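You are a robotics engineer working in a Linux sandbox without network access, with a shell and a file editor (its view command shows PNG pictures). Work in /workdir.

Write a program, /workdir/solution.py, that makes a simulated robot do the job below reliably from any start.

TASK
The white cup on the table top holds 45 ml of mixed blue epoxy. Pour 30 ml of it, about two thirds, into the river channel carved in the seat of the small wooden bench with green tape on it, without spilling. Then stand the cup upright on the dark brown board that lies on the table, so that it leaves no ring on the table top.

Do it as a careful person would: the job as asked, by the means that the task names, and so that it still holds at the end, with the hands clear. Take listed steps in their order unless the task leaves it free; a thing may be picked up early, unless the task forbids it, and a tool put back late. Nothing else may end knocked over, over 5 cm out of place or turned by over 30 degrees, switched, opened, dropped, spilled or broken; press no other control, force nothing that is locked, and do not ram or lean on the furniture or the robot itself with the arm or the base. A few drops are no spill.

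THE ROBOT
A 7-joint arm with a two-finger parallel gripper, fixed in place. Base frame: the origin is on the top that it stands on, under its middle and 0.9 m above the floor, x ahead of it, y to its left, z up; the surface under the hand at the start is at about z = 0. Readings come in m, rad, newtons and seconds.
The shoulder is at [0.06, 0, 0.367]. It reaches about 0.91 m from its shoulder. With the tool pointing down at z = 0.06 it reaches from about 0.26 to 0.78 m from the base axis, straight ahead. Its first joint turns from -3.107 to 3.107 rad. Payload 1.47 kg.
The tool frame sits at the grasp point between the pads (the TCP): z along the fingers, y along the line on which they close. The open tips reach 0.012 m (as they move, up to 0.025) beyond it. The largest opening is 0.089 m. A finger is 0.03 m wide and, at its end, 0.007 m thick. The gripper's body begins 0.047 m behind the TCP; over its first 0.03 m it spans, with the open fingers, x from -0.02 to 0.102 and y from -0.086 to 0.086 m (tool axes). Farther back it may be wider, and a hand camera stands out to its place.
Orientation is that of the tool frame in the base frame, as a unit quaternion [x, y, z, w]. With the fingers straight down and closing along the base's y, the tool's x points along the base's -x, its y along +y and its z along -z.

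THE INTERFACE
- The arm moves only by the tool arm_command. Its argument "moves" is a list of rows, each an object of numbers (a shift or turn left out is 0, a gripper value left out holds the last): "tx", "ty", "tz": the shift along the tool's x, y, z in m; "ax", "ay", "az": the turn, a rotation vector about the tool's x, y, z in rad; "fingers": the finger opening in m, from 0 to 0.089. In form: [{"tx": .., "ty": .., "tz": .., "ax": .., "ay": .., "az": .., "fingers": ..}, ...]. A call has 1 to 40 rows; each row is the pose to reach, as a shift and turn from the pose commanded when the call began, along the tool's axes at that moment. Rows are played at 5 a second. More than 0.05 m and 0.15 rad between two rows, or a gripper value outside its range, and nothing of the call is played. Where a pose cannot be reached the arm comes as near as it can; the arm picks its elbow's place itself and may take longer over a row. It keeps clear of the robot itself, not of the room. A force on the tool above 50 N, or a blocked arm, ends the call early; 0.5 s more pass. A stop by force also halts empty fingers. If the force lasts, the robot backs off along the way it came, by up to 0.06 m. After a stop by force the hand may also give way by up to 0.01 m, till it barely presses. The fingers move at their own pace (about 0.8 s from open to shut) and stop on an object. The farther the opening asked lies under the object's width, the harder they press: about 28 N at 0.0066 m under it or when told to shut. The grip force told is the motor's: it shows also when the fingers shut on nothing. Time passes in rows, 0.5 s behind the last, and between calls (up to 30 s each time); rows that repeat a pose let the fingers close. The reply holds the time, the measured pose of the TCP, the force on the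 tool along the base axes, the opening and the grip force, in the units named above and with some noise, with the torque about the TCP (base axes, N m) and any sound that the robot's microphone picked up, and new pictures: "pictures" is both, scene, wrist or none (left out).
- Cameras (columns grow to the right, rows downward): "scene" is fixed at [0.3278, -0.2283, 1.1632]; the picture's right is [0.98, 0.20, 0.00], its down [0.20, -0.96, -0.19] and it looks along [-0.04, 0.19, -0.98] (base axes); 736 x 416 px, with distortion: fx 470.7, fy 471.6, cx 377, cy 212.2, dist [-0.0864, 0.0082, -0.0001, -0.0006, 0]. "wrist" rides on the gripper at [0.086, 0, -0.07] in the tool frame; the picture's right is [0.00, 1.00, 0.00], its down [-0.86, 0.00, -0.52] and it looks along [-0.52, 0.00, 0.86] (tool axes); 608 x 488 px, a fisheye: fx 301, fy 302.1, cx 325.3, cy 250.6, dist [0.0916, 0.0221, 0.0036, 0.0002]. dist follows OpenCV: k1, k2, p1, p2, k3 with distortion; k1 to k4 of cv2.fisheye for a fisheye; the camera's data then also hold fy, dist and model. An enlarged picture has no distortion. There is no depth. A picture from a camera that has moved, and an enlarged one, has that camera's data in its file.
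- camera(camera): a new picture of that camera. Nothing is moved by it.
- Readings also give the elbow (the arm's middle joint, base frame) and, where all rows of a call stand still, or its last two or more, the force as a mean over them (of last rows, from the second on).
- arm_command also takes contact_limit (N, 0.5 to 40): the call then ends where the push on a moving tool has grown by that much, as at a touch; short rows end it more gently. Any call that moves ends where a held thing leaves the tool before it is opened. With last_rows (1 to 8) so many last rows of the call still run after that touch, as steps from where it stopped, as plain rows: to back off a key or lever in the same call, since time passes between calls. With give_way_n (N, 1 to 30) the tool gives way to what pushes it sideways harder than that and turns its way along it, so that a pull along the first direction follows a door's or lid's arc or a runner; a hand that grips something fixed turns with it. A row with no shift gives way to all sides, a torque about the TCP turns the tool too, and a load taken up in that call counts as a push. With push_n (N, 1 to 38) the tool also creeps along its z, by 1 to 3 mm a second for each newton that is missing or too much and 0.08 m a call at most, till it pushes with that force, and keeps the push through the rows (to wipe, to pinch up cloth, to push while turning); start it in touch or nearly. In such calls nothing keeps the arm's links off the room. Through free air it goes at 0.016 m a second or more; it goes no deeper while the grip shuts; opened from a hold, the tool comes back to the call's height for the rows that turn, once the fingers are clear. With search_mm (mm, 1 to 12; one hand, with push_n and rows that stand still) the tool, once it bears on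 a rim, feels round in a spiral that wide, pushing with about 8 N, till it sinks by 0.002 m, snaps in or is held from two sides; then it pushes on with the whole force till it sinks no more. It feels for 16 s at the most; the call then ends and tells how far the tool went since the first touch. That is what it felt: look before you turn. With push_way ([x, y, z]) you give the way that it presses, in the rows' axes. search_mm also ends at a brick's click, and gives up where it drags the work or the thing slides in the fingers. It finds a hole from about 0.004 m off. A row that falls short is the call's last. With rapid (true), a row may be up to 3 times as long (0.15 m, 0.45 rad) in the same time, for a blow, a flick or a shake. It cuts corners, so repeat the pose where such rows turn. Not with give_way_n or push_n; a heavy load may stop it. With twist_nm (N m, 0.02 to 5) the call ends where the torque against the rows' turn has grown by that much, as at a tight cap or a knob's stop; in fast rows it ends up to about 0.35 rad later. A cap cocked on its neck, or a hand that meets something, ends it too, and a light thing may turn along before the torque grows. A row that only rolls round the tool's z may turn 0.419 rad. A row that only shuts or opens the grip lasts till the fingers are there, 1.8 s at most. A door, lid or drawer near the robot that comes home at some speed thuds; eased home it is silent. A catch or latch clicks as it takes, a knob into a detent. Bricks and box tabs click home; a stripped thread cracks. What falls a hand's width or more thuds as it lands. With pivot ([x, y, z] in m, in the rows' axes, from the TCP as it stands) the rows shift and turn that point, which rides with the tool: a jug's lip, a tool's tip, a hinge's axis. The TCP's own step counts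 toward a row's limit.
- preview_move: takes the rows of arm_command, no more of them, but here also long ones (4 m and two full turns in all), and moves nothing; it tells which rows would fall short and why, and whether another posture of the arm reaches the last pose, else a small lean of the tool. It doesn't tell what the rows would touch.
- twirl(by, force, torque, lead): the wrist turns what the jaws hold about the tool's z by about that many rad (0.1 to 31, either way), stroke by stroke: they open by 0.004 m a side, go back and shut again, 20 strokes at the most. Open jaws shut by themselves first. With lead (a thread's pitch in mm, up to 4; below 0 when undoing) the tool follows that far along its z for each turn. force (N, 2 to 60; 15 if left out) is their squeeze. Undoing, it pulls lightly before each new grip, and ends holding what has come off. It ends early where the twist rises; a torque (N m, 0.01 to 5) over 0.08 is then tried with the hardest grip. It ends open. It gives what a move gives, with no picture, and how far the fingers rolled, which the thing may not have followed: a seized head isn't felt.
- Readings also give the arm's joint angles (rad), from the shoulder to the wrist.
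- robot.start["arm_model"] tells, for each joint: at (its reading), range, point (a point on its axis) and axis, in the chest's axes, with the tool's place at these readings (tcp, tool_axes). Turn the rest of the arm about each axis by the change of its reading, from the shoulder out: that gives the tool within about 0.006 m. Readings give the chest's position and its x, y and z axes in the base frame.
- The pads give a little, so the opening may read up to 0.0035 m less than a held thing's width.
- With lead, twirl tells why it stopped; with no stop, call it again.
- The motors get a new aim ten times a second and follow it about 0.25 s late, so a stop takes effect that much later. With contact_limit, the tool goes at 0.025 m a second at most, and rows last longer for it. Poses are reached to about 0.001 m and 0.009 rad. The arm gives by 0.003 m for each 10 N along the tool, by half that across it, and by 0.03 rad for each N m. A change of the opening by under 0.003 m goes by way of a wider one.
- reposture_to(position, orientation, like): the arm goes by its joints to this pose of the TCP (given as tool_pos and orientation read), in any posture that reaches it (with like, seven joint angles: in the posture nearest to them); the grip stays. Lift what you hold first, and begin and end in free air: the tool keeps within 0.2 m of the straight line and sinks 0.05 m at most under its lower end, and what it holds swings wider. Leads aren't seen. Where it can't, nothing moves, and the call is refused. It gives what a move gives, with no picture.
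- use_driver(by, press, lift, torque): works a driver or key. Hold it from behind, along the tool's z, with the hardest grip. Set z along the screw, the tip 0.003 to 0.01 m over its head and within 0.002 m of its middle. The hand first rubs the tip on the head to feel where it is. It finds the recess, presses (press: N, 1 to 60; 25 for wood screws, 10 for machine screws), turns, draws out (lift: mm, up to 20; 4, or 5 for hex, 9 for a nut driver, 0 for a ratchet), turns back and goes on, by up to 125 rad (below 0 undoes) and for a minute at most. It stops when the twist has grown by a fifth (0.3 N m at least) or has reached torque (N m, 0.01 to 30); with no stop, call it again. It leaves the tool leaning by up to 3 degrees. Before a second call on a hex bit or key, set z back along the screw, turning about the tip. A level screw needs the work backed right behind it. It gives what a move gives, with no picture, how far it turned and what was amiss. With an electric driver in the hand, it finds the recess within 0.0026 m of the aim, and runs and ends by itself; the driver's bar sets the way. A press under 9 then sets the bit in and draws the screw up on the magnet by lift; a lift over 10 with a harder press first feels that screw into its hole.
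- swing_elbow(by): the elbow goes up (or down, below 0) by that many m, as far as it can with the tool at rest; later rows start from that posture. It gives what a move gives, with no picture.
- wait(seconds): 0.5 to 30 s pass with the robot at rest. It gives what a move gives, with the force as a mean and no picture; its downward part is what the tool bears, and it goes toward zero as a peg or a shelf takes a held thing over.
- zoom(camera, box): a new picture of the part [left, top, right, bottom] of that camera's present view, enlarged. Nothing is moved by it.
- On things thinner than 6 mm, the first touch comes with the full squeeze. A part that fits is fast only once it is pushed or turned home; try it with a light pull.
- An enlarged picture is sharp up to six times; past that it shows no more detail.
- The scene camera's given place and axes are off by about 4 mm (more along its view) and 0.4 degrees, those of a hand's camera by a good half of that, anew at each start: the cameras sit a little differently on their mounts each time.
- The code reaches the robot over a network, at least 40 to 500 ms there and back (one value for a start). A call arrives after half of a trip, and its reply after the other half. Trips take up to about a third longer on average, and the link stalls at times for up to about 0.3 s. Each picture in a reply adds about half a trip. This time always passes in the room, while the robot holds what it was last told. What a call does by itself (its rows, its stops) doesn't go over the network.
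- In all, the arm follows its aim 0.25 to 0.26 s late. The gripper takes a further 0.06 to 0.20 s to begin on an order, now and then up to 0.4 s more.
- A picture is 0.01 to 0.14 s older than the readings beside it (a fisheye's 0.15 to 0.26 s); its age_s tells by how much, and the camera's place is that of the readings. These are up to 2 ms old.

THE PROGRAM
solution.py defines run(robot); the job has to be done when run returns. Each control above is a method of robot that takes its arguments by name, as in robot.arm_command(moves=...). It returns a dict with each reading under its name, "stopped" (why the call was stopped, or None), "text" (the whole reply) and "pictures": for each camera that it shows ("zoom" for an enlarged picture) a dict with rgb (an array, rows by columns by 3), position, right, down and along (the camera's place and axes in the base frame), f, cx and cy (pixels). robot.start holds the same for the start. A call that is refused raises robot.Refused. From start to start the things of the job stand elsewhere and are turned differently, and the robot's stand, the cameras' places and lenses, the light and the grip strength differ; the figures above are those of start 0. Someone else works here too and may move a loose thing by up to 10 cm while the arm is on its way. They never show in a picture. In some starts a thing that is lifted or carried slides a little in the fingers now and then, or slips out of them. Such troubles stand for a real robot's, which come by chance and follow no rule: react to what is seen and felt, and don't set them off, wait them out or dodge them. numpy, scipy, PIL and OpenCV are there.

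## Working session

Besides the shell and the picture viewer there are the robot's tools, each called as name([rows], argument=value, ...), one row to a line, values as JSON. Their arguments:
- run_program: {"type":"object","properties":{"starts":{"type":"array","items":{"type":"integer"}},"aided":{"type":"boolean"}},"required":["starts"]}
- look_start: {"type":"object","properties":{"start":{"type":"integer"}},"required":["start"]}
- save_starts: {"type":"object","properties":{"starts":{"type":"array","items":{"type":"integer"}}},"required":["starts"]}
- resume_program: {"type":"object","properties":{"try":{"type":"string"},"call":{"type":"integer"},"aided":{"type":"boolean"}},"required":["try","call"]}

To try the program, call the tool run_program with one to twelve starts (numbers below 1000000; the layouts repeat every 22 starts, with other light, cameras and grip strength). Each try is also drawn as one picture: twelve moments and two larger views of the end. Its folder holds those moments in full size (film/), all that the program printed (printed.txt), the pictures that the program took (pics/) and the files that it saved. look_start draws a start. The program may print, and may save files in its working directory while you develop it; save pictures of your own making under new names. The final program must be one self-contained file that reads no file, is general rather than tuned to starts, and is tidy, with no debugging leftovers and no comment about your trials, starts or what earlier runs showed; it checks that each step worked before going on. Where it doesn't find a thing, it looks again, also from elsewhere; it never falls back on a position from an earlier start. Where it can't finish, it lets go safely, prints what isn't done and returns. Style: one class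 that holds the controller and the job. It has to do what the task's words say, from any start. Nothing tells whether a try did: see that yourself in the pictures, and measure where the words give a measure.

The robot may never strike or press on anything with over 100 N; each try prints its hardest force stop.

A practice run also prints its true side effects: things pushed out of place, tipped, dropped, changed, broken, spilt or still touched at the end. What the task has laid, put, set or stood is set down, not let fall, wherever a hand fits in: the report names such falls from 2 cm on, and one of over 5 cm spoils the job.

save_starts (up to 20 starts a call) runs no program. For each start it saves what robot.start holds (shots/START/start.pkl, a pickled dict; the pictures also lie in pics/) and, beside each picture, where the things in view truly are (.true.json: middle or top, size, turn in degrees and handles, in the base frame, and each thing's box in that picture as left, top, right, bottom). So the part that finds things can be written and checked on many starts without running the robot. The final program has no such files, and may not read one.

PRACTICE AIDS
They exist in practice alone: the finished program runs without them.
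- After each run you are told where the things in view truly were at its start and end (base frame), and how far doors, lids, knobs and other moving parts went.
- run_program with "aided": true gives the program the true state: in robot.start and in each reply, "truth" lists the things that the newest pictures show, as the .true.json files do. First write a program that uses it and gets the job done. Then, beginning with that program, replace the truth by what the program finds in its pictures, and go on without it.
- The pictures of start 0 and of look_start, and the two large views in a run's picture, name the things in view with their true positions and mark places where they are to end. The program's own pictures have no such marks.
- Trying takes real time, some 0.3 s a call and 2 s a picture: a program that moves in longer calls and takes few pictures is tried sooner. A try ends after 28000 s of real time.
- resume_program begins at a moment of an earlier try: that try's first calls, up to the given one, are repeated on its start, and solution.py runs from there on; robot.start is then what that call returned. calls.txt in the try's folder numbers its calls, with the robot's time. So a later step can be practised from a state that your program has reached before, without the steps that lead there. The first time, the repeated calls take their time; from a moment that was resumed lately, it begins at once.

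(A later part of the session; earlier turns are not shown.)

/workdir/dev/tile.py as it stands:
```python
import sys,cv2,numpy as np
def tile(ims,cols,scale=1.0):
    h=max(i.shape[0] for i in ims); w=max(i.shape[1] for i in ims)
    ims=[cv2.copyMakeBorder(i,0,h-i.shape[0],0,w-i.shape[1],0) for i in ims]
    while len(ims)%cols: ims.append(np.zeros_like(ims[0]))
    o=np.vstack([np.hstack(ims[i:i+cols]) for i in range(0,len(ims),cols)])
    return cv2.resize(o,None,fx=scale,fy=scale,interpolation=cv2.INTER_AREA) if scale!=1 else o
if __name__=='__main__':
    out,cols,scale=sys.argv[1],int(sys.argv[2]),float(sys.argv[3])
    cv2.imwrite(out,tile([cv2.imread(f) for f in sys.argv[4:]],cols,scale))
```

```bash
cd /workdir && for s in 1 10; do echo "=== $s"; cat runs/016_start$s/printed.txt | head -20; cut -c1-220 runs/016_start$s/say.txt | head -50; done; cat dev/t15.py dev/lib.py
```

```text
=== 1
[  2    0.0] look_round ('cup', 'bench', 'board') lost set() off [0.2] | gap 0.0888 f 0.1 | cup [ 0.2 -5.1  0. ] bench 1.3 2.8 0.2 board 0.3 -0.4 0.0
[  3   17.6] above total 2.33 cost 1.05 pitch 28 facing -143 dq [ 0.   -0.01  0.01  0.   -0.01 -0.    0.01] | gap 0.0888 f 0.1 | cup [ 0.2 -5.1  0. ] bench 1.3 2.8 0.2 board 0.3 -0.4 0.0
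[  5   17.6] look_round ('cup', 'bench', 'board') lost set() off [0.2 0.1] | gap 0.0888 f 0.1 | cup [1.  0.5 0. ] bench 1.3 2.8 0.2 board 0.3 -0.4 0.0
[  8   24.4] centre_cup | gap 0.0888 f 0.1 | cup [ 1.5  0.7 -0. ] bench 1.3 2.8 0.2 board 0.3 -0.4 0.0
[ 11   29.4] gauge 47.38 bias 0.00 hold [-11.3  -0.8  60.3] up [ 0.87  -0.006 -0.492] | gap 0.0888 f 0.1 | held [2.7 1.8 1. ] tilt 1.6/0 bench 1.3 2.8 0.2 board 0.3 -0.4 0.0
[ 15   34.0] gauge 46.92 bias 0.00 hold [-11.6  -0.2  60.6] up [ 0.866 -0.    -0.5  ] | gap 0.0745 f 5.9 | held [2.8 1.8 1.2] tilt 1.7/0 bench 1.3 2.8 0.2 board 0.3 -0.4 0.0
   !! slide 16 36.9 0.0745 0.0741 5.4
[ 20   41.2] gauge 48.04 bias 1.92 hold [-11.9  -0.5  60.5] up [ 0.869 -0.    -0.495] | gap 0.0741 f 5.3 | held [2.4 2.1 0.8] tilt 0.5/2 bench 1.3 2.8 0.2 board 0.3 -0.4 0.0
[ 22   41.2] look_round ('bench',) lost set() off [ 0.2  0.1 -0.1] | gap 0.0741 f 5.3 | held [2.4 2.1 0.8] tilt 0.5/2 bench 1.3 2.8 0.2 board 0.3 -0.4 0.0
[ 25   50.2] look_round ('bench',) lost set() off [ 0.2  0.1 -0.1] | gap 0.0741 f 5.4 | held [2.5 2.1 1. ] tilt 0.2/2 bench 1.3 2.8 0.2 board 0.3 -0.4 0.0
[ 25   50.2] over cost 0.77 share 0.52 side 0 dq [-0.01 -0.    0.   -0.   -0.01 -0.    0.  ] | gap 0.0741 f 5.4 | held [2.5 2.1 1. ] tilt 0.2/2 bench 1.3 2.8 0.2 board 0.3 -0.4 0.0
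[ 27   50.2] gauge 48.10 bias 1.92 hold [-11.7  -0.1  60.8] up [ 0.868 -0.001 -0.497] | gap 0.0741 f 5.4 | held [2.3 2.6 0.7] tilt 0.1/2 bench 1.3 2.8 0.2 board 0.3 -0.4 0.0
[ 29   58.3] aim True | gap 0.0741 f 5.4 | held [1.4 2.2 3.6] tilt 44.9/46 bench 0.8 0.8 0.0 board 0.3 -0.4 0.0
[ 32   72.2] tilt 76.0 | gap 0.0741 f 5.0 | held [-0.4  0.4  4.1] tilt 75.9/77 bench 0.8 0.8 0.0 board 0.3 -0.4 0.0
[ 39   92.8] gauge 18.86 bias 1.92 hold [-11.8  -0.1  60.7] up [ 0.867 -0.002 -0.499] | gap 0.0741 f 5.0 | held [2.7 2.5 0.6] tilt 0.3/1 bench 0.8 0.8 0.0 board 0.3 -0.4 0.0
[ 41   96.7] aim True | gap 0.0741 f 5.5 | held [0.8 2.1 3.3] tilt 44.8/46 bench 3.3 0.8 -1.0 board 0.3 -0.4 0.0
[ 43  103.8] tilt 76.5 | gap 0.0741 f 5.8 | held [-0.2  0.2  3.6] tilt 76.3/78 bench 3.3 0.8 -1.0 board 0.3 -0.4 0.0
[ 50  124.2] gauge 17.93 bias 1.92 hold [-11.9  -0.3  60.8] up [ 0.865 -0.002 -0.501] | gap 0.0741 f 4.7 | held [2.3 2.7 1. ] tilt 0.1/1 bench 3.3 0.8 -1.0 board 0.3 -0.4 0.0
[ 52  128.0] aim True | gap 0.0741 f 5.0 | held [0.7 1.  3.1] tilt 44.7/46 bench 3.8 0.8 -1.1 board 0.3 -0.4 0.0
[ 54  135.2] tilt 76.5 | gap 0.0741 f 5.1 | held [-0.2 -0.4  3.4] tilt 76.4/78 bench 3.8 0.8 -1.1 board 0.3 -0.4 0.0
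=== 10
[  2    0.0] look_round ('cup', 'bench', 'board') lost set() off [0.8] | gap 0.0888 f 0.0 | cup [5.1 2.7 0. ] bench -0.1 -1.5 0.0 board -0.3 1.1 -0.2
[  3   18.6] above total 1.37 cost 0.38 pitch 28 facing -87 dq [-0.01 -0.03  0.03 -0.   -0.03  0.    0.02] | gap 0.0888 f 0.1 | cup [5.1 2.7 0. ] bench -0.1 -1.5 0.0 board -0.3 1.1 -0.2
[  5   18.6] look_round ('cup', 'bench', 'board') lost set() off [ 0.8 -1.1] | gap 0.0888 f 0.1 | cup [ 2.7 -4.   0. ] bench -0.1 -1.5 0.0 board -0.3 1.1 -0.2
[  8   25.4] centre_cup | gap 0.0888 f 0.1 | cup [ 0.6 -1.9 -0. ] bench -0.1 -1.5 0.0 board -0.3 1.1 -0.2
[ 11   31.2] gauge 45.67 bias 0.00 hold [-11.4  -0.   61.9] up [ 0.865  0.003 -0.502] | gap 0.0888 f 0.0 | held [ 0.2 -0.2  0.3] tilt 2.1/0 bench -0.1 -1.5 0.0 board -0.3 1.1 -0.2
[ 15   36.5] gauge 45.16 bias 0.00 hold [-11.6   0.4  61.8] up [ 0.859 -0.001 -0.512] | gap 0.0746 f 7.0 | held [-0.   0.   0.4] tilt 2.5/0 bench -0.1 -1.5 0.0 board -0.3 1.1 -0.2
   !! slide 16 40.2 0.0746 0.0742 7.7
   !! slide 17 43.2 0.0742 0.0734 4.1
[ 20   45.1] gauge 51.18 bias 0.16 hold [-13.7  -0.1  58.8] up [ 0.891  0.01  -0.455] | gap 0.0734 f 4.8 | held [ 0.1  0.3 -0.1] tilt 3.7/5 bench -0.1 -1.5 0.0 board -0.3 1.1 -0.2
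[ 22   45.1] look_round ('bench',) lost set() off [ 0.8 -1.1 -0.9] | gap 0.0734 f 4.8 | held [ 0.1  0.3 -0.1] tilt 3.7/5 bench -0.1 -1.5 0.0 board -0.3 1.1 -0.2
   !! slide 23 56.4 0.0734 0.0729 2.5
   !! stopped 23 stopped in row 16: the held thing left the tool; the command
Trouble: the arm stopped: stopped in row 16: the held thing left the tool; the commanded pose is now the measured one.
   at ['run:1312', 'pour:1198', 'go_over_bench:1406', 'go_over_bench:1170', 'carry:1157', 'move:789']
[ 25   59.3] recovered | gap 0.0729 f 2.8 | held [ 0.7  0.6 -5. ] tilt 0.2/6 bench -0.1 -1.5 0.0 board -0.3 1.1 -0.2
[ 27   59.3] look_round ('bench',) lost set() off [ 0.8 -1.1 -0.9] | gap 0.0729 f 2.8 | held [ 0.7  0.6 -5. ] tilt 0.2/7 bench -0.6 -2.0 -0.3 board -0.3 1.1 -0.2
[ 30   67.2] look_round ('bench',) lost set() off [ 0.8 -1.1 -0.9] | gap 0.0729 f 2.4 | held [ 0.9 -0.  -4.8] tilt 0.1/7 bench -1.1 -3.0 -0.7 board -0.3 1.1 -0.2
[ 30   67.2] over cost 0.72 share 0.52 side 0 dq [ 0.01 -0.   -0.    0.   -0.   -0.   -0.  ] | gap 0.0729 f 2.4 | held [ 0.9 -0.  -4.8] tilt 0.1/7 bench -1.1 -3.0 -0.7 board -0.3 1.1 -0.2
[ 32   67.2] gauge 51.69 bias 0.16 hold [-14.3   0.7  53.4] up [ 0.926  0.011 -0.377] | gap 0.0729 f 2.4 | held [ 0.7  0.8 -0.6] tilt 4.8/7 bench -1.1 -3.0 -0.7 board -0.3 1.1 -0.2
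[ 34   75.0] aim True | gap 0.0729 f 2.5 | held [1.2 1.2 0.2] tilt 45.2/47 bench 0.4 -1.0 -0.3 board -0.3 1.1 -0.2
exec(open('dev/lib.py').read())
def V(run,n):
    d=load(f'runs/{run}/v{n:03d}.pkl'); s=int(run.split('start')[1])
    arm=read_arm(load('shots/0/start.pkl'))
    hand=HAND if d['hold'] is None else hand_with_cup(d['hold'],np.vstack([CUP_BALLS,MOUTH]))
    m,r=body_balls(arm,d['q'][None],hand)
    return make_view(d['view'],m[0],r),d
def draw_board(v,place,least=14):
    rec={}
    global fit_outline
    orig=fit_outline
    def spy(view,place,points,normals,heights,respond):
        r=orig(view,place,points,normals,heights,respond); rec.update(r=r,points=points,heights=heights); return r
    fit_outline=spy; res=fit_board(v,place,least); fit_outline=orig
    im=(v['rgb'][:,:,::-1]*(0.6+0.4*v['clear'][...,None])).astype(np.uint8); p,seen,found=rec['r']
    for u,s,f in zip(project(v,on_thing(p,rec['points'],rec['heights'])),seen,found):
        cv2.circle(im,tuple(np.rint(u).astype(int)),2,(0,255,0) if f else (0,0,255) if s else (128,128,128),-1)
    print(res,seen.sum(),found.sum()); return im
if __name__=='__main__':
  ims=[]
  for run,n in (('015_start0',55),('015_start0',57),('015_start0',144),('015_start5',57),('015_start5',60),('015_start18',57)):
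    v,d=V(run,n); ims.append(draw_board(v,d['board']))
  cv2.imwrite('out/a.png',tile(ims,3,1))
import pickle,sys,json,time,glob,os
exec(''.join(open(f).read() for f in ('src/a_head.py','src/b_geom.py','src/c_vision.py','src/c_fine.py')),globals())
sys.path.insert(0,'dev')
from tile import tile
np.set_printoptions(precision=4,suppress=True,linewidth=200)
def load(f): return pickle.load(open(f,'rb'))
def truth(s):
    T={x['name']:x for f in ('scene','wrist') for x in json.load(open(f'shots/{s%22}/pics/000_{f}.true.json'))['things']}
    return (np.array(T['mixing cup']['centre'][:2]),np.r_[T['model bench']['centre'][:2],T['model bench']['yaw']*DEG],
      np.r_[T['walnut offcut']['centre'][:2],(T['walnut offcut']['yaw']+90)*DEG])
def err(p,t,period=1):
    d=rotate(about_z(-t[2]),np.r_[(p-t)[:2],0])*1000
    return f"{d[0]:5.1f} {d[1]:5.1f} {wrap(period*(p[2]-t[2]))/period/DEG:4.1f}"cut: runs/016_start1/say.txt: No such file or directory
cut: runs/016_start10/say.txt: No such file or directory
```

```bash
cd /workdir && for s in 0 12 2 6; do echo "=== $s"; cat runs/017_start$s/printed.txt | cut -c1-160 | head -50; done; ls runs/016_start0 | head -80 | tr '\n' ' '
```

```text
=== 0
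grip 20.1 0.0748 9.3 rel [-2. -0. 25.] tilt 0 z 0.047
   0 22.8 0.0745 8.3 rel [-2.  0. 25.] tilt 0 z 0.058 
   16 42.1 0.074 6.7 rel [-1.  1. 26.] tilt 2 z 0.058 
   39 70.0 0.0737 6.2 rel [ 1. -1. 25.] tilt 3 z 0.062 
grip 83.2 0.0746 8.4 rel [-2. -0. 26.] tilt 0 z 0.047
   0 86.0 0.0737 6.5 rel [ 0.  0. 26.] tilt 3 z 0.06 
   10 98.0 0.072 2.6 rel [ 5.  0. 24.] tilt 3 z 0.065 
grip 146.6 0.0745 9.2 rel [-2. -0. 25.] tilt 0 z 0.047
   0 149.4 0.0745 8.3 rel [-3. -1. 25.] tilt 0 z 0.057 
   6 156.7 0.0736 6.9 rel [ 0.  0. 26.] tilt 2 z 0.058 
   27 182.4 0.0856 0.1 rel [-8.  3. 36.] tilt 0 z 0.047 
   28 184.1 0.0746 8.9 rel [-6. -0. 37.] tilt 0 z 0.047 
   29 185.2 0.0742 8.2 rel [-5.  1. 37.] tilt 0 z 0.047 
=== 12
grip 18.7 0.0745 6.8 rel [-2.  0. 25.] tilt 0 z 0.047
   0 21.7 0.0745 6.8 rel [-1. -0. 25.] tilt 1 z 0.059 
   13 39.1 0.0738 4.7 rel [-0.  0. 27.] tilt 2 z 0.056 
   31 63.3 0.0729 3.2 rel [ 2. -0. 28.] tilt 5 z 0.058 
   32 64.6 0.0732 3.4 rel [ 2.  1. 28.] tilt 4 z 0.059 
   38 72.9 0.0727 2.6 rel [ 3.  1. 29.] tilt 7 z 0.059 
grip 88.2 0.0741 6.5 rel [-2. -0. 24.] tilt 0 z 0.047
   0 91.3 0.0741 5.9 rel [-2. -0. 25.] tilt 0 z 0.06 
   16 113.4 0.0733 4.1 rel [-0.  1. 25.] tilt 3 z 0.061 
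   28 129.5 0.0723 1.8 rel [ 4.  0. 29.] tilt 10 z 0.059 
   30 132.2 0.0719 0.6 rel [ 3.  0. 34.] tilt 15 z 0.057 
   31 133.6 0.0724 1.3 rel [ 3.  1. 33.] tilt 15 z 0.056 
grip 155.7 0.0744 7.2 rel [-2.  0. 26.] tilt 0 z 0.047
   0 158.8 0.0734 5.7 rel [-1.  0. 27.] tilt 2 z 0.057 
   19 184.2 0.0731 4.3 rel [ 0. -1. 26.] tilt 3 z 0.058 
   20 185.7 0.0756 9.7 rel [-9.  1. 37.] tilt 0 z 0.047 LEFT
      186.9 0.0754 8.5 rel [-9.  1. 37.] tilt 0 z 0.047
      188.2 0.0754 8.3 rel [-9.  1. 37.] tilt 0 z 0.047
   21 189.6 0.0743 7.1 rel [-7.  0. 36.] tilt 0 z 0.047 
   26 196.5 0.0739 6.4 rel [-6.  0. 35.] tilt 0 z 0.048 
   29 200.5 0.0733 4.6 rel [-3. -0. 33.] tilt 0 z 0.053 
   33 205.9 0.0728 3.4 rel [-1. -0. 31.] tilt 0 z 0.055 
   37 211.2 0.0733 3.4 rel [-1. -0. 32.] tilt 0 z 0.055 
   38 212.5 0.0728 3.6 rel [-1.  0. 31.] tilt 1 z 0.055 
   39 213.8 0.073 3.7 rel [-1.  0. 31.] tilt 0 z 0.053 
=== 2
grip 22.0 0.0744 8.1 rel [-1.  0. 26.] tilt 0 z 0.047
   0 24.7 0.074 8.0 rel [-0. -0. 26.] tilt 1 z 0.058 
grip 83.4 0.0742 8.7 rel [-2.  0. 26.] tilt 0 z 0.047
   0 86.2 0.0742 7.6 rel [-1. -0. 26.] tilt 1 z 0.059 
grip 144.3 0.074 7.7 rel [-1.  0. 27.] tilt 0 z 0.047
   0 147.0 0.074 7.2 rel [-1.  0. 27.] tilt 1 z 0.058 
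   24 175.0 0.0735 6.8 rel [-1.  0. 26.] tilt 1 z 0.056 
   28 179.6 0.0741 7.2 rel [-1. -1. 27.] tilt 1 z 0.056 
grip 205.1 0.0746 8.4 rel [-4. -0. 26.] tilt 0 z 0.047
   0 207.9 0.0746 7.5 rel [-3. -0. 25.] tilt 1 z 0.058 
=== 6
grip 19.7 0.0746 6.3 rel [-4. -1. 24.] tilt 0 z 0.047
   0 22.6 0.0742 5.7 rel [-4. -1. 24.] tilt 0 z 0.058 
   2 25.1 0.0737 3.9 rel [-2. -1. 25.] tilt 3 z 0.06 
   3 26.3 0.0742 3.9 rel [-2. -0. 26.] tilt 3 z 0.056 
   4 27.5 0.0735 4.4 rel [-1. -0. 26.] tilt 3 z 0.06 
grip 84.7 0.075 7.5 rel [-5.  0. 24.] tilt 0 z 0.047
   0 87.5 0.0745 7.1 rel [-5. -0. 24.] tilt 1 z 0.057 
   11 101.2 0.0735 4.9 rel [-3.  1. 23.] tilt 3 z 0.059 
grip 149.4 0.074 6.9 rel [-4. -1. 23.] tilt 0 z 0.047
   0 152.3 0.074 6.2 rel [-4. -0. 23.] tilt 0 z 0.057 
   4 157.5 0.0731 5.1 rel [-1.  1. 22.] tilt 3 z 0.062 
   5 158.7 0.0737 5.5 rel [-2.  1. 23.] tilt 3 z 0.06 
   6 161.1 0.0767 12.7 rel [-13.  -1.  31.] tilt 0 z 0.047 LEFT
      162.2 0.0753 9.9 rel [-13.  -0.  32.] tilt 0 z 0.047
      163.3 0.0749 10.0 rel [-13.  -0.  32.] tilt 0 z 0.047
   7 164.6 0.0738 7.4 rel [-9.  1. 31.] tilt 1 z 0.048 
   12 171.3 0.0734 4.2 rel [-8. -0. 32.] tilt 2 z 0.05 
calls.txt film film.png log.txt pics printed.txt solution.py v001.pkl v002.pkl v004.pkl v005.pkl v007.pkl v008.pkl v010.pkl v011.pkl v014.pkl v015.pkl v019.pkl v020.pkl v021.pkl v022.pkl v024.pkl v025.pkl v026.pkl v027.pkl v029.pkl v041.pkl v042.pkl v046.pkl v047.pkl v051.pkl v052.pkl v056.pkl v057.pkl v061.pkl v062.pkl v066.pkl v067.pkl v071.pkl v072.pkl v076.pkl v077.pkl v081.pkl v082.pkl 
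```

```bash
cd /workdir && cat dev/x5.py; for s in 3; do for r in 011 012 013; do echo == $r; cut -c1-170 runs/${r}_start$s/printed.txt | head -50; done; done
```

```text
    def snap(self, name, zoom=True):
        r = self.robot.camera(camera='wrist')
        out = {'pictures': dict(r['pictures']), 'pos': self.position, 'R': self.orientation, 'q': self.joints, 'truth': r.get('truth'), 'hold': self.hold, 'keys': list(r)}
        if zoom and self.hold is not None:
            att = self.orientation @ self.hold[1].T; foot = self.position - att @ self.hold[0]
            v = dict(r['pictures']['wrist']); v['position'] = np.array(v['position'])
            box = box_round(v, foot + ring(0.05, CUP_HEIGHT) @ att.T)
            out['pictures'].update(self.robot.zoom(camera='wrist', box=box)['pictures'])
        import pickle
        pickle.dump(out, open(name + '.pkl', 'wb'))
        s = ''
        if self.hold is not None:
            att = self.orientation @ self.hold[1].T; foot = self.position - att @ self.hold[0]
            s = f'model centre {np.round(foot + att[:, 2] * .047, 4)} tilt {np.degrees(np.arccos(att[2, 2])):.2f}'
        print(name, self.reply['time_s'], self.reply['finger_gap'], self.reply['grip_force'], self.reply.get('mean force'), s,
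              [(t['centre'], t['tilt'], t['foot_top_z']) for t in r['truth'] if 'cup' in t['name']], [l for l in self.reply['text'].split('\n') if 'heard' in l])

    def work(self):
        T = {t['name']: t for t in self.robot.start['truth']}
        self.cup = np.array(T['mixing cup']['centre'][:2])
        self.bench = np.r_[T['model bench']['centre'][:2], T['model bench']['yaw'] * DEG]
        self.board = np.r_[T['walnut offcut']['centre'][:2], (T['walnut offcut']['yaw'] + 90) * DEG]
        plan = self.plan_grasps()[0]
        hold = hold_at(plan['pitch']); foot = np.r_[self.cup, 0.]; facing = np.array([plan['facing']])
        leave = leave_path(hold, foot[None], facing)
        self.read(self.robot.reposture_to(position=leave[0][0, -1].tolist(), orientation=Rotation.from_matrix(leave[1][0, -1]).as_quat().tolist(), like=plan['above'].tolist()))
        self.move(leave[0][0, :1:-1], leave[1][0, :1:-1])
        self.move(leave[0][0, 0], leave[1][0, 0], stride=0.012)
        self.move(leave[0][0, 0], leave[1][0, 0], stride=0.012)
        for g in (0.074, 0.072, 0.071, 0.070, 0.069, 0.068, 0.067, 0.066, 0.065, 0.063, 0.061):
            self.grip(g); t = self.reply['text']; f = [self.reply['grip_force']]
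            for _ in range(3):
                self.pause(0.5); t += self.reply['text']; f.append(self.reply['grip_force'])
            print(g, self.reply['finger_gap'], np.round(np.mean(f), 1), self.reply['mean force'][2], 'crack' in t)
            if 'crack' in t: break
            self.grip(0.086)
        self.grip(OPEN)
        self.move(leave[0][0, 1:], leave[1][0, 1:])


def run(robot):
    EpoxyJob(robot).work()
== 011
{'cost': np.float64(0.11757051445306435), 'pitch': 0.7853981633974483, 'facing': np.float64(-2.4488019198677575), 'above': array([-1.33880238, -0.87803893,  1.49306032,  
        2.0294845 ,  2.31765511]), 'lifted': array([-1.15955982, -0.91968724,  1.39710277,  2.11841146,  0.34534025,
        1.90948798,  2.27750746]), 'total': np.float64(0.961173891407673), 'pour': {'cost': np.float64(0.7837041537507635), 'share': np.float64(0.52), 'way': np.float64(4
        0.83962104,  1.51502028])}, 'place': {'cost': np.float64(0.05989922320384507), 'along': np.float64(0.0), 'facing': np.float64(5.497787143782138), 'foot': array([0
[-1.344 -0.897  1.485  1.847  0.34   2.035  2.299]
above 5.6 0.0889 0.0 None  [([0.284, 0.103, 0.047], 0, [0.0, 0.095])] []
None
standoff 9.1 0.0889 0.0 None  [([0.284, 0.103, 0.047], 0, [0.0, 0.095])] []
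None
None
at 13.7 0.0889 0.0 None model centre [0.284 0.103 0.047] tilt 0.00 [([0.284, 0.103, 0.047], 0, [0.0, 0.095])] []
grip 16.4 0.0765 4.5 [-0.04, -0.11, 1.09] model centre [0.2842 0.1031 0.0474] tilt 0.11 [([0.283, 0.103, 0.047], 0, [0.0, 0.095])] []
None
up2 19.1 0.0765 3.8 None model centre [0.2834 0.1025 0.0679] tilt 0.00 [([0.283, 0.103, 0.068], 0, [0.021, 0.115])] []
None
lift 25.5 0.0765 3.5 [-0.08, 0.05, -0.56] model centre [0.2824 0.1035 0.3011] tilt 0.59 [([0.282, 0.104, 0.301], 1, [0.253, 0.349])] []
{'cost': np.float64(0.7876087036050354), 'share': np.float64(0.52), 'way': np.float64(4.784132349168433), 'facing': np.float64(4.784132349168433), 'foot': array([ 0.48081
        0.83662697,  1.4758039 ])}
None
over 31.7 0.0765 3.6 None model centre [ 0.4846 -0.1143  0.3025] tilt 0.27 [([0.484, -0.115, 0.302], 0, [0.255, 0.35])] []
s0 36.2 0.0765 3.6 [0.08, -0.07, -0.56] model centre [ 0.4846 -0.1145  0.3022] tilt 0.41 [([0.484, -0.115, 0.302], 0, [0.254, 0.35])] []
WEIGH -0.5575000000000001 0.004237818417331207
s0w 1141.2 0.0765 3.4 [-0.03, 0.09, -0.55] model centre [ 0.4846 -0.1145  0.3022] tilt 0.41 [([0.484, -0.116, 0.302], 0, [0.255, 0.35])] []
stopped in row 22: the held thing left the tool; the commanded pose is now the measured one
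p0 1159.6 0.0748 0.0 None model centre [ 0.4802 -0.1018  0.2569] tilt 78.27 [([0.488, -0.156, 0.233], 81, [0.171, 0.296])] []
s1 1183.4 0.0748 0.0 [-0.15, 0.12, -0.12] model centre [ 0.4806 -0.1128  0.3023] tilt 0.13 [([0.486, -0.156, 0.233], 78, [0.171, 0.294])] []
WEIGH -0.001111111111111111 0.005252538742104753
s1w 2288.6 0.0748 0.0 [-0.02, 0.03, -0.04] model centre [ 0.4806 -0.1128  0.3023] tilt 0.13 [([0.486, -0.156, 0.233], 78, [0.171, 0.294])] []
p1 2499.2 0.0748 0.1 [-0.01, 0.02, 0.04] model centre [ 0.481  -0.1255  0.277 ] tilt 107.95 [([0.486, -0.156, 0.233], 78, [0.171, 0.294])] []
s2 2514.8 0.0748 0.0 [0.13, -0.07, 0.07] model centre [ 0.4805 -0.1147  0.3022] tilt 0.29 [([0.486, -0.156, 0.233], 78, [0.171, 0.294])] []
WEIGH -0.0011111111111111122 0.00585021074034493
s2w 3620.1 0.0748 0.1 [-0.02, 0.02, 0.02] model centre [ 0.4805 -0.1147  0.3022] tilt 0.29 [([0.486, -0.156, 0.233], 78, [0.171, 0.294])] []
{'cost': np.float64(0.06075363476560958), 'along': np.float64(0.0), 'facing': np.float64(5.497787143782138), 'foot': array([0.592, 0.207, 0.255])}
None
overboard 3625.0 0.0748 0.0 None model centre [0.5939 0.2089 0.3022] tilt 0.36 [([0.486, -0.156, 0.233], 78, [0.171, 0.294])] []
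None
low1 3627.9 0.0748 0.1 None model centre [0.5914 0.2059 0.1658] tilt 0.20 [([0.486, -0.156, 0.233], 78, [0.171, 0.294])] []
None
low2 3630.9 0.0748 0.2 None model centre [0.5925 0.2077 0.0814] tilt 0.20 [([0.486, -0.156, 0.233], 78, [0.171, 0.294])] []
None
time_s: 3636.0
tool_pos: [0.5801, 0.2171, 0.0774]
orientation: [0.853, -0.354, 0.354, 0.149]
ft_force: [-1.1, 0.0, -0.8]
torque: [-0.01, 0.03, -0.02]
finger_gap: 0.0748
grip_force: 0.1
joint angles: [-1.655, -1.122, 2.21, 1.962, 0.068, 0.415, 1.628]
elbow: [0.1248, 0.2724, 0.4658]
joints allow a turn about the tool's z of: [2.094, -5.411]
== 012
62 None 41.8 0.0764 2.9 [-0.5, 0.7, -1.3] [ 0.4793 -0.0938  0.2662] [([0.48, -0.097, 0.262], 53)]
64 None 44.6 0.0764 3.3 [-0.1, 1.2, -0.5] [ 0.4799 -0.0957  0.2654] [([0.48, -0.099, 0.261], 55)]
66 None 47.5 0.0764 2.9 [-0.3, 0.1, -0.5] [ 0.4802 -0.0961  0.2636] [([0.48, -0.099, 0.259], 58)]
68 None 50.2 0.0764 3.6 [-0.3, 0.5, -0.7] [ 0.479  -0.0976  0.2626] [([0.479, -0.1, 0.258], 59)]
70 None 53.0 0.0764 3.2 [-0.1, 0.6, 0.1] [ 0.4792 -0.098   0.2616] [([0.48, -0.101, 0.257], 61)]
72 stopped in row 10: the held thing left the tool; the commanded pose is now the measured one 56.2 0.0747 0.1 [0.0, -0.1, -0.1] [ 0.4803 -0.0984  0.2603] [([0.484, -0.13
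== 013
time_s: 38.4
tool_pos: [0.482, -0.0994, 0.3199]
orientation: [0.679, -0.628, 0.28, 0.26]
ft_force: [0.2, 0.1, -0.8]
mean force: [-0.12, -0.05, -0.56]
torque: [0.0, 0.03, -0.02]
finger_gap: 0.0737
grip_force: 8.8
joint angles: [-1.405, -0.737, 1.368, 2.365, -0.077, 0.831, 1.484]
elbow: [0.0806, 0.1928, 0.5928]
joints allow a turn about the tool's z of: [2.443, -5.061]
chest position: [0.0, -0.0, 0.3671]
chest axes: [[1.0, 0.0, 0.0], [0.0, 1.0, 0.0], [0.0, 0.0, 1.0]]
15 None 40.7 0.0737 8.3 [0.1, 0.9, 0.1] [ 0.4804 -0.1013  0.2975] [([0.481, -0.103, 0.296], 15)]
30 None 43.1 0.0737 7.9 [0.8, 0.0, 0.4] [ 0.4793 -0.0949  0.2882] [([0.479, -0.096, 0.287], 30)]
45 None 45.5 0.0737 8.0 [-0.5, -1.1, -0.9] [ 0.4789 -0.0948  0.2757] [([0.479, -0.095, 0.274], 45)]
55 None 47.4 0.0737 7.9 [-0.1, -0.2, -0.8] [ 0.4804 -0.0923  0.2683] [([0.48, -0.093, 0.266], 55)]
62 None 49.4 0.0737 7.9 [-0.5, 0.4, -1.0] [ 0.479  -0.0952  0.2654] [([0.479, -0.095, 0.264], 62)]
64 None 52.0 0.0737 8.2 [0.8, 0.1, -0.6] [ 0.4804 -0.0961  0.265 ] [([0.481, -0.096, 0.263], 64)]
66 None 54.8 0.0737 7.4 [-0.5, -0.2, -0.4] [ 0.4789 -0.0956  0.2639] [([0.479, -0.095, 0.262], 66)]
68 None 57.6 0.0737 7.8 [-0.2, -0.6, -0.4] [ 0.4793 -0.0977  0.2627] [([0.48, -0.098, 0.261], 68)]
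70 None 60.3 0.0737 8.3 [0.4, 0.9, -0.3] [ 0.4798 -0.0975  0.2615] [([0.48, -0.097, 0.26], 70)]
72 None 63.3 0.0737 7.8 [0.5, -0.5, -0.7] [ 0.4801 -0.099   0.2603] [([0.48, -0.099, 0.259], 72)]
74 None 65.9 0.0737 7.7 [0.3, -0.2, 0.0] [ 0.4798 -0.099   0.2603] [([0.48, -0.099, 0.258], 73)]
76 None 68.7 0.0737 7.7 [0.2, -0.7, -0.9] [ 0.4804 -0.102   0.2582] [([0.48, -0.102, 0.256], 76)]
78 None 71.5 0.0737 8.2 [-0.1, -0.2, 0.2] [ 0.4795 -0.101   0.2574] [([0.479, -0.101, 0.256], 78)]
80 None 74.0 0.0737 8.3 [-1.1, 0.4, -0.8] [ 0.4803 -0.1038  0.2546] [([0.48, -0.103, 0.253], 80)]
82 None 76.6 0.0737 7.7 [-0.4, 0.2, -1.2] [ 0.4798 -0.1047  0.2555] [([0.48, -0.104, 0.254], 82)]
```

```bash
cd /workdir && for s in 1 3 5 9; do echo == $s; cut -c1-170 runs/014_start$s/printed.txt | head -20; done; cut -c1-200 runs/003_start0/printed.txt | head -30;  cut -c1-200 runs/004_start9/printed.txt | head -30; cut -c1-200 runs/005_start11/printed.txt | head -30
```

```text
== 1
0.074 0.076 5.8 1.16 False
0.072 0.0747 8.2 2.85 False
0.071 0.0735 8.3 3.1 False
0.07 0.0723 8.3 3.17 False
0.069 0.0716 7.7 1.21 False
0.068 0.0707 8.4 3.32 False
0.067 0.0688 9.0 3.15 True
== 3
0.074 0.0756 5.8 1.2 False
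0.072 0.0745 8.8 3.51 False
0.071 0.0737 9.2 3.34 False
0.07 0.0727 9.9 1.59 False
0.069 0.0725 10.2 3.56 False
0.068 0.071 10.5 1.63 False
0.067 0.0703 10.6 1.5 False
0.066 0.0688 11.3 3.26 False
0.065 0.0684 12.2 4.11 False
0.063 0.0669 12.1 2.96 True
== 5
0.074 0.077 6.1 2.52 False
0.072 0.0752 7.3 2.72 False
0.071 0.0741 7.7 2.49 False
0.07 0.0731 7.9 2.59 False
0.069 0.072 8.3 2.37 False
0.068 0.0714 8.4 2.94 False
0.067 0.0704 8.6 2.63 False
0.066 0.0699 8.6 2.42 True
== 9
0.074 0.0759 7.4 2.77 False
0.072 0.0734 7.1 2.6 False
0.071 0.0726 5.9 2.48 False
0.07 0.0717 6.2 2.58 False
0.069 0.0714 8.8 2.91 False
0.068 0.0701 8.8 4.36 True
[{'name': 'mixing cup', 'centre': [0.636, 0.121, 0.047], 'size': [0.088, 0.086, 0.095], 'yaw': 14.0, 'tilt': 0, 'foot_top_z': [0.0, 0.095]}, {'name': 'model bench', 'centre': [0.336, -0.207, 0.1], 'si
2.42 times; it has an f, cx and cy of its own
time_s: 2.9
tool_pos: [0.4442, 0.0596, 0.4833]
orientation: [0.001, 1.0, 0.0, 0.0]
ft_force: [0.0, 0.3, -0.2]
mean force: [0.1, 0.06, -0.07]
torque: [-0.01, 0.01, 0.01]
finger_gap: 0.0888
grip_force: 0.0
joint angles: [1.485, -0.618, -0.915, 1.857, -0.48, 1.679, -2.527]
elbow: [0.0884, -0.1457, 0.6252]
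chest position: [0.0, -0.0002, 0.367]
chest axes: [[1.0, 0.0, 0.0], [0.0, 1.0, 0.0], [0.0, 0.0, 1.0]]
time_s: 13.5
tool_pos: [0.4442, 0.0596, 0.4833]
orientation: [0.001, 1.0, 0.0, 0.0]
ft_force: [0.4, -0.3, -0.3]
mean force: [0.02, -0.1, 0.06]
torque: [0.01, 0.0, 0.0]
finger_gap: 0.0888
grip_force: 0.1
joint angles: [1.485, -0.618, -0.915, 1.857, -0.48, 1.679, -2.527]
elbow: [0.0884, -0.1457, 0.6252]
chest position: [0.0, -0.0002, 0.367]
chest axes: [[1.0, 0.0, 0.0], [0.0, 1.0, 0.0], [0.0, 0.0, 1.0]]
time_s: 24.1
tool_pos: [0.4443, 0.0596, 0.4833]
orientation: [0.001, 1.0, 0.0, 0.0]
ft_force: [0.6, -0.3, 0.7]
[-3.20623711e-01 -2.39075882e-02 -3.80614377e-05  2.12167100e+00
 -4.21757096e-05  6.94599630e-01 -6.32331250e-06]
time_s: 3.3
tool_pos: [0.5688, -0.1688, 0.35]
orientation: [0.973, -0.155, 0.17, 0.028]
ft_force: [0.2, -0.1, 0.4]
torque: [0.0, -0.03, -0.02]
finger_gap: 0.089
grip_force: 0.0
joint angles: [-0.724, -0.024, 0.401, 2.119, 0.014, 0.702, -0.014]
elbow: [0.1041, -0.0128, 0.6623]
chest position: [-0.0, 0.0, 0.367]
chest axes: [[1.0, 0.0, 0.0], [0.0, 1.0, 0.0], [0.0, 0.0, 1.0]]
top [-0.691, 0.133, 0.374, 2.293, -0.065, 0.721, 0.052] 0.089 0.1
top2 [-0.115, 0.234, -0.305, 2.611, -0.454, -0.244, 0.407] 0.089 0.1
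side1 [0.101, 0.93, -0.368, 2.763, 0.019, -1.532, 0.353] 0.089 0.0
side2 [1.025, 1.702, -0.709, 2.944, 0.499, -1.653, 1.518] 0.089 0.1
side3 [0.827, 1.635, -1.218, 2.531, -0.372, -1.36, 1.56] 0.089 0.0
stopped stopped in row 3: the force on the tool changed by as much as was asked; the commanded pose now lies on the row's line, as far along as the tool got
side4 [0.716, 1.656, -1.206, 2.302, -0.374, -1.241, 1.58] 0.089 0.1
time_s: 17.9
tool_pos: [0.5646, -0.168, 0.0675]
orientation: [0.897, -0.147, 0.411, 0.066]
ft_force: [0.0, -1.0, -0.8]
torque: [0.03, -0.04, -0.02]
finger_gap: 0.089
grip_force: 0.1
joint angles: [0.716, 1.656, -1.206, 2.302, -0.374, -1.241, 1.58]
elbow: [0.3112, 0.1512, 0.3219]
joints allow a turn about the tool's z of: [5.061, -5.061]
[-4.84150281e-01  5.64303788e-01 -1.58017752e-04  1.62762494e+00
  5.87517799e-04  7.70622732e-02 -6.62582194e-04]
stopped stopped in row 9: the arm was blocked (hand on something outside); the commanded pose is now the measured one
pre 5.9 [-0.499, 0.88, 0.012, 1.827, 0.003, -0.48, -0.016] 0.0889 0.0 [1.2, -1.43, 3.25] [0.6913, -0.3366, 0.145]
stopped stopped in row 3: the arm was blocked (hand on something outside); the commanded pose is now the measured one
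at 7.9 [-0.496, 0.878, 0.003, 1.778, 0.009, -0.454, -0.016] 0.0889 0.0 None [0.7038, -0.3471, 0.1623]
[-0.02, 0.05, 0.08]
stopped stopped in row 3: the arm was blocked (hand on something outside); the commanded pose is now the measured one
grip 19.6 [-0.494, 0.958, 0.003, 1.658, 0.01, -0.431, -0.012] 0.0598 0.0 None [0.724, -0.3578, 0.155]
time_s: 19.6
tool_pos: [0.724, -0.3578, 0.155]
orientation: [0.861, -0.217, 0.446, 0.113]
ft_force: [0.0, 0.2, 0.4]
torque: [0.01, -0.01, -0.01]
finger_gap: 0.0598
grip_force: 0.0
joint angles: [-0.494, 0.958, 0.003, 1.658, 0.01, -0.431, -0.012]
elbow: [0.2962, -0.1271, 0.4923]
joints allow a turn about the tool's z of: [5.585, -5.585]
the wrist leant on something, up to 50 N
chest position: [0.0001, 0.0001, 0.3671]
chest axes: [[1.0, 0.0, 0.0001], [0.0, 1.0, -0.0001], [-0.0001, 0.0001, 1.0]]
hardest press of base, trunk or arm so far: 53 N
stops so far: 3
stopped in row 3: the arm was blocked (hand on something outside); the commanded pose is now the measured one
[{'name': 'mixing cup', 'centre': [0.735, -0.355, 0.047], 'size': [0.088, 0.086, 0.095], 'yaw': -3.0, 'tilt': 0, 'foot_top_z': [0.0, 0.095]}, {'name': 'model bench', 'centre': [0.583, -0.089, 0.1], 's
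lift 21.8 [-0.48, 0.588, -0.007, 1.686, 0.01, 0.0, -0.005] 0.0598 0.2 [-0.12, -0.1, -0.22] [0.7272, -0.3532, 0.3181]
[{'name': 'mixing cup', 'centre': [0.735, -0.355, 0.047], 'size': [0.088, 0.086, 0.095], 'yaw': -3.0, 'tilt': 0, 'foot_top_z': [0.0, 0.095]}, {'name': 'model bench', 'centre': [0.583, -0.089, 0.1], 's
[-0.01, -0.02, -0.02]
over 34.9 [-0.604, -0.215, 0.314, 2.801, -0.436, -0.358, 0.377] 0.0598 0.0 None [0.5219, -0.0748, 0.3068]
```

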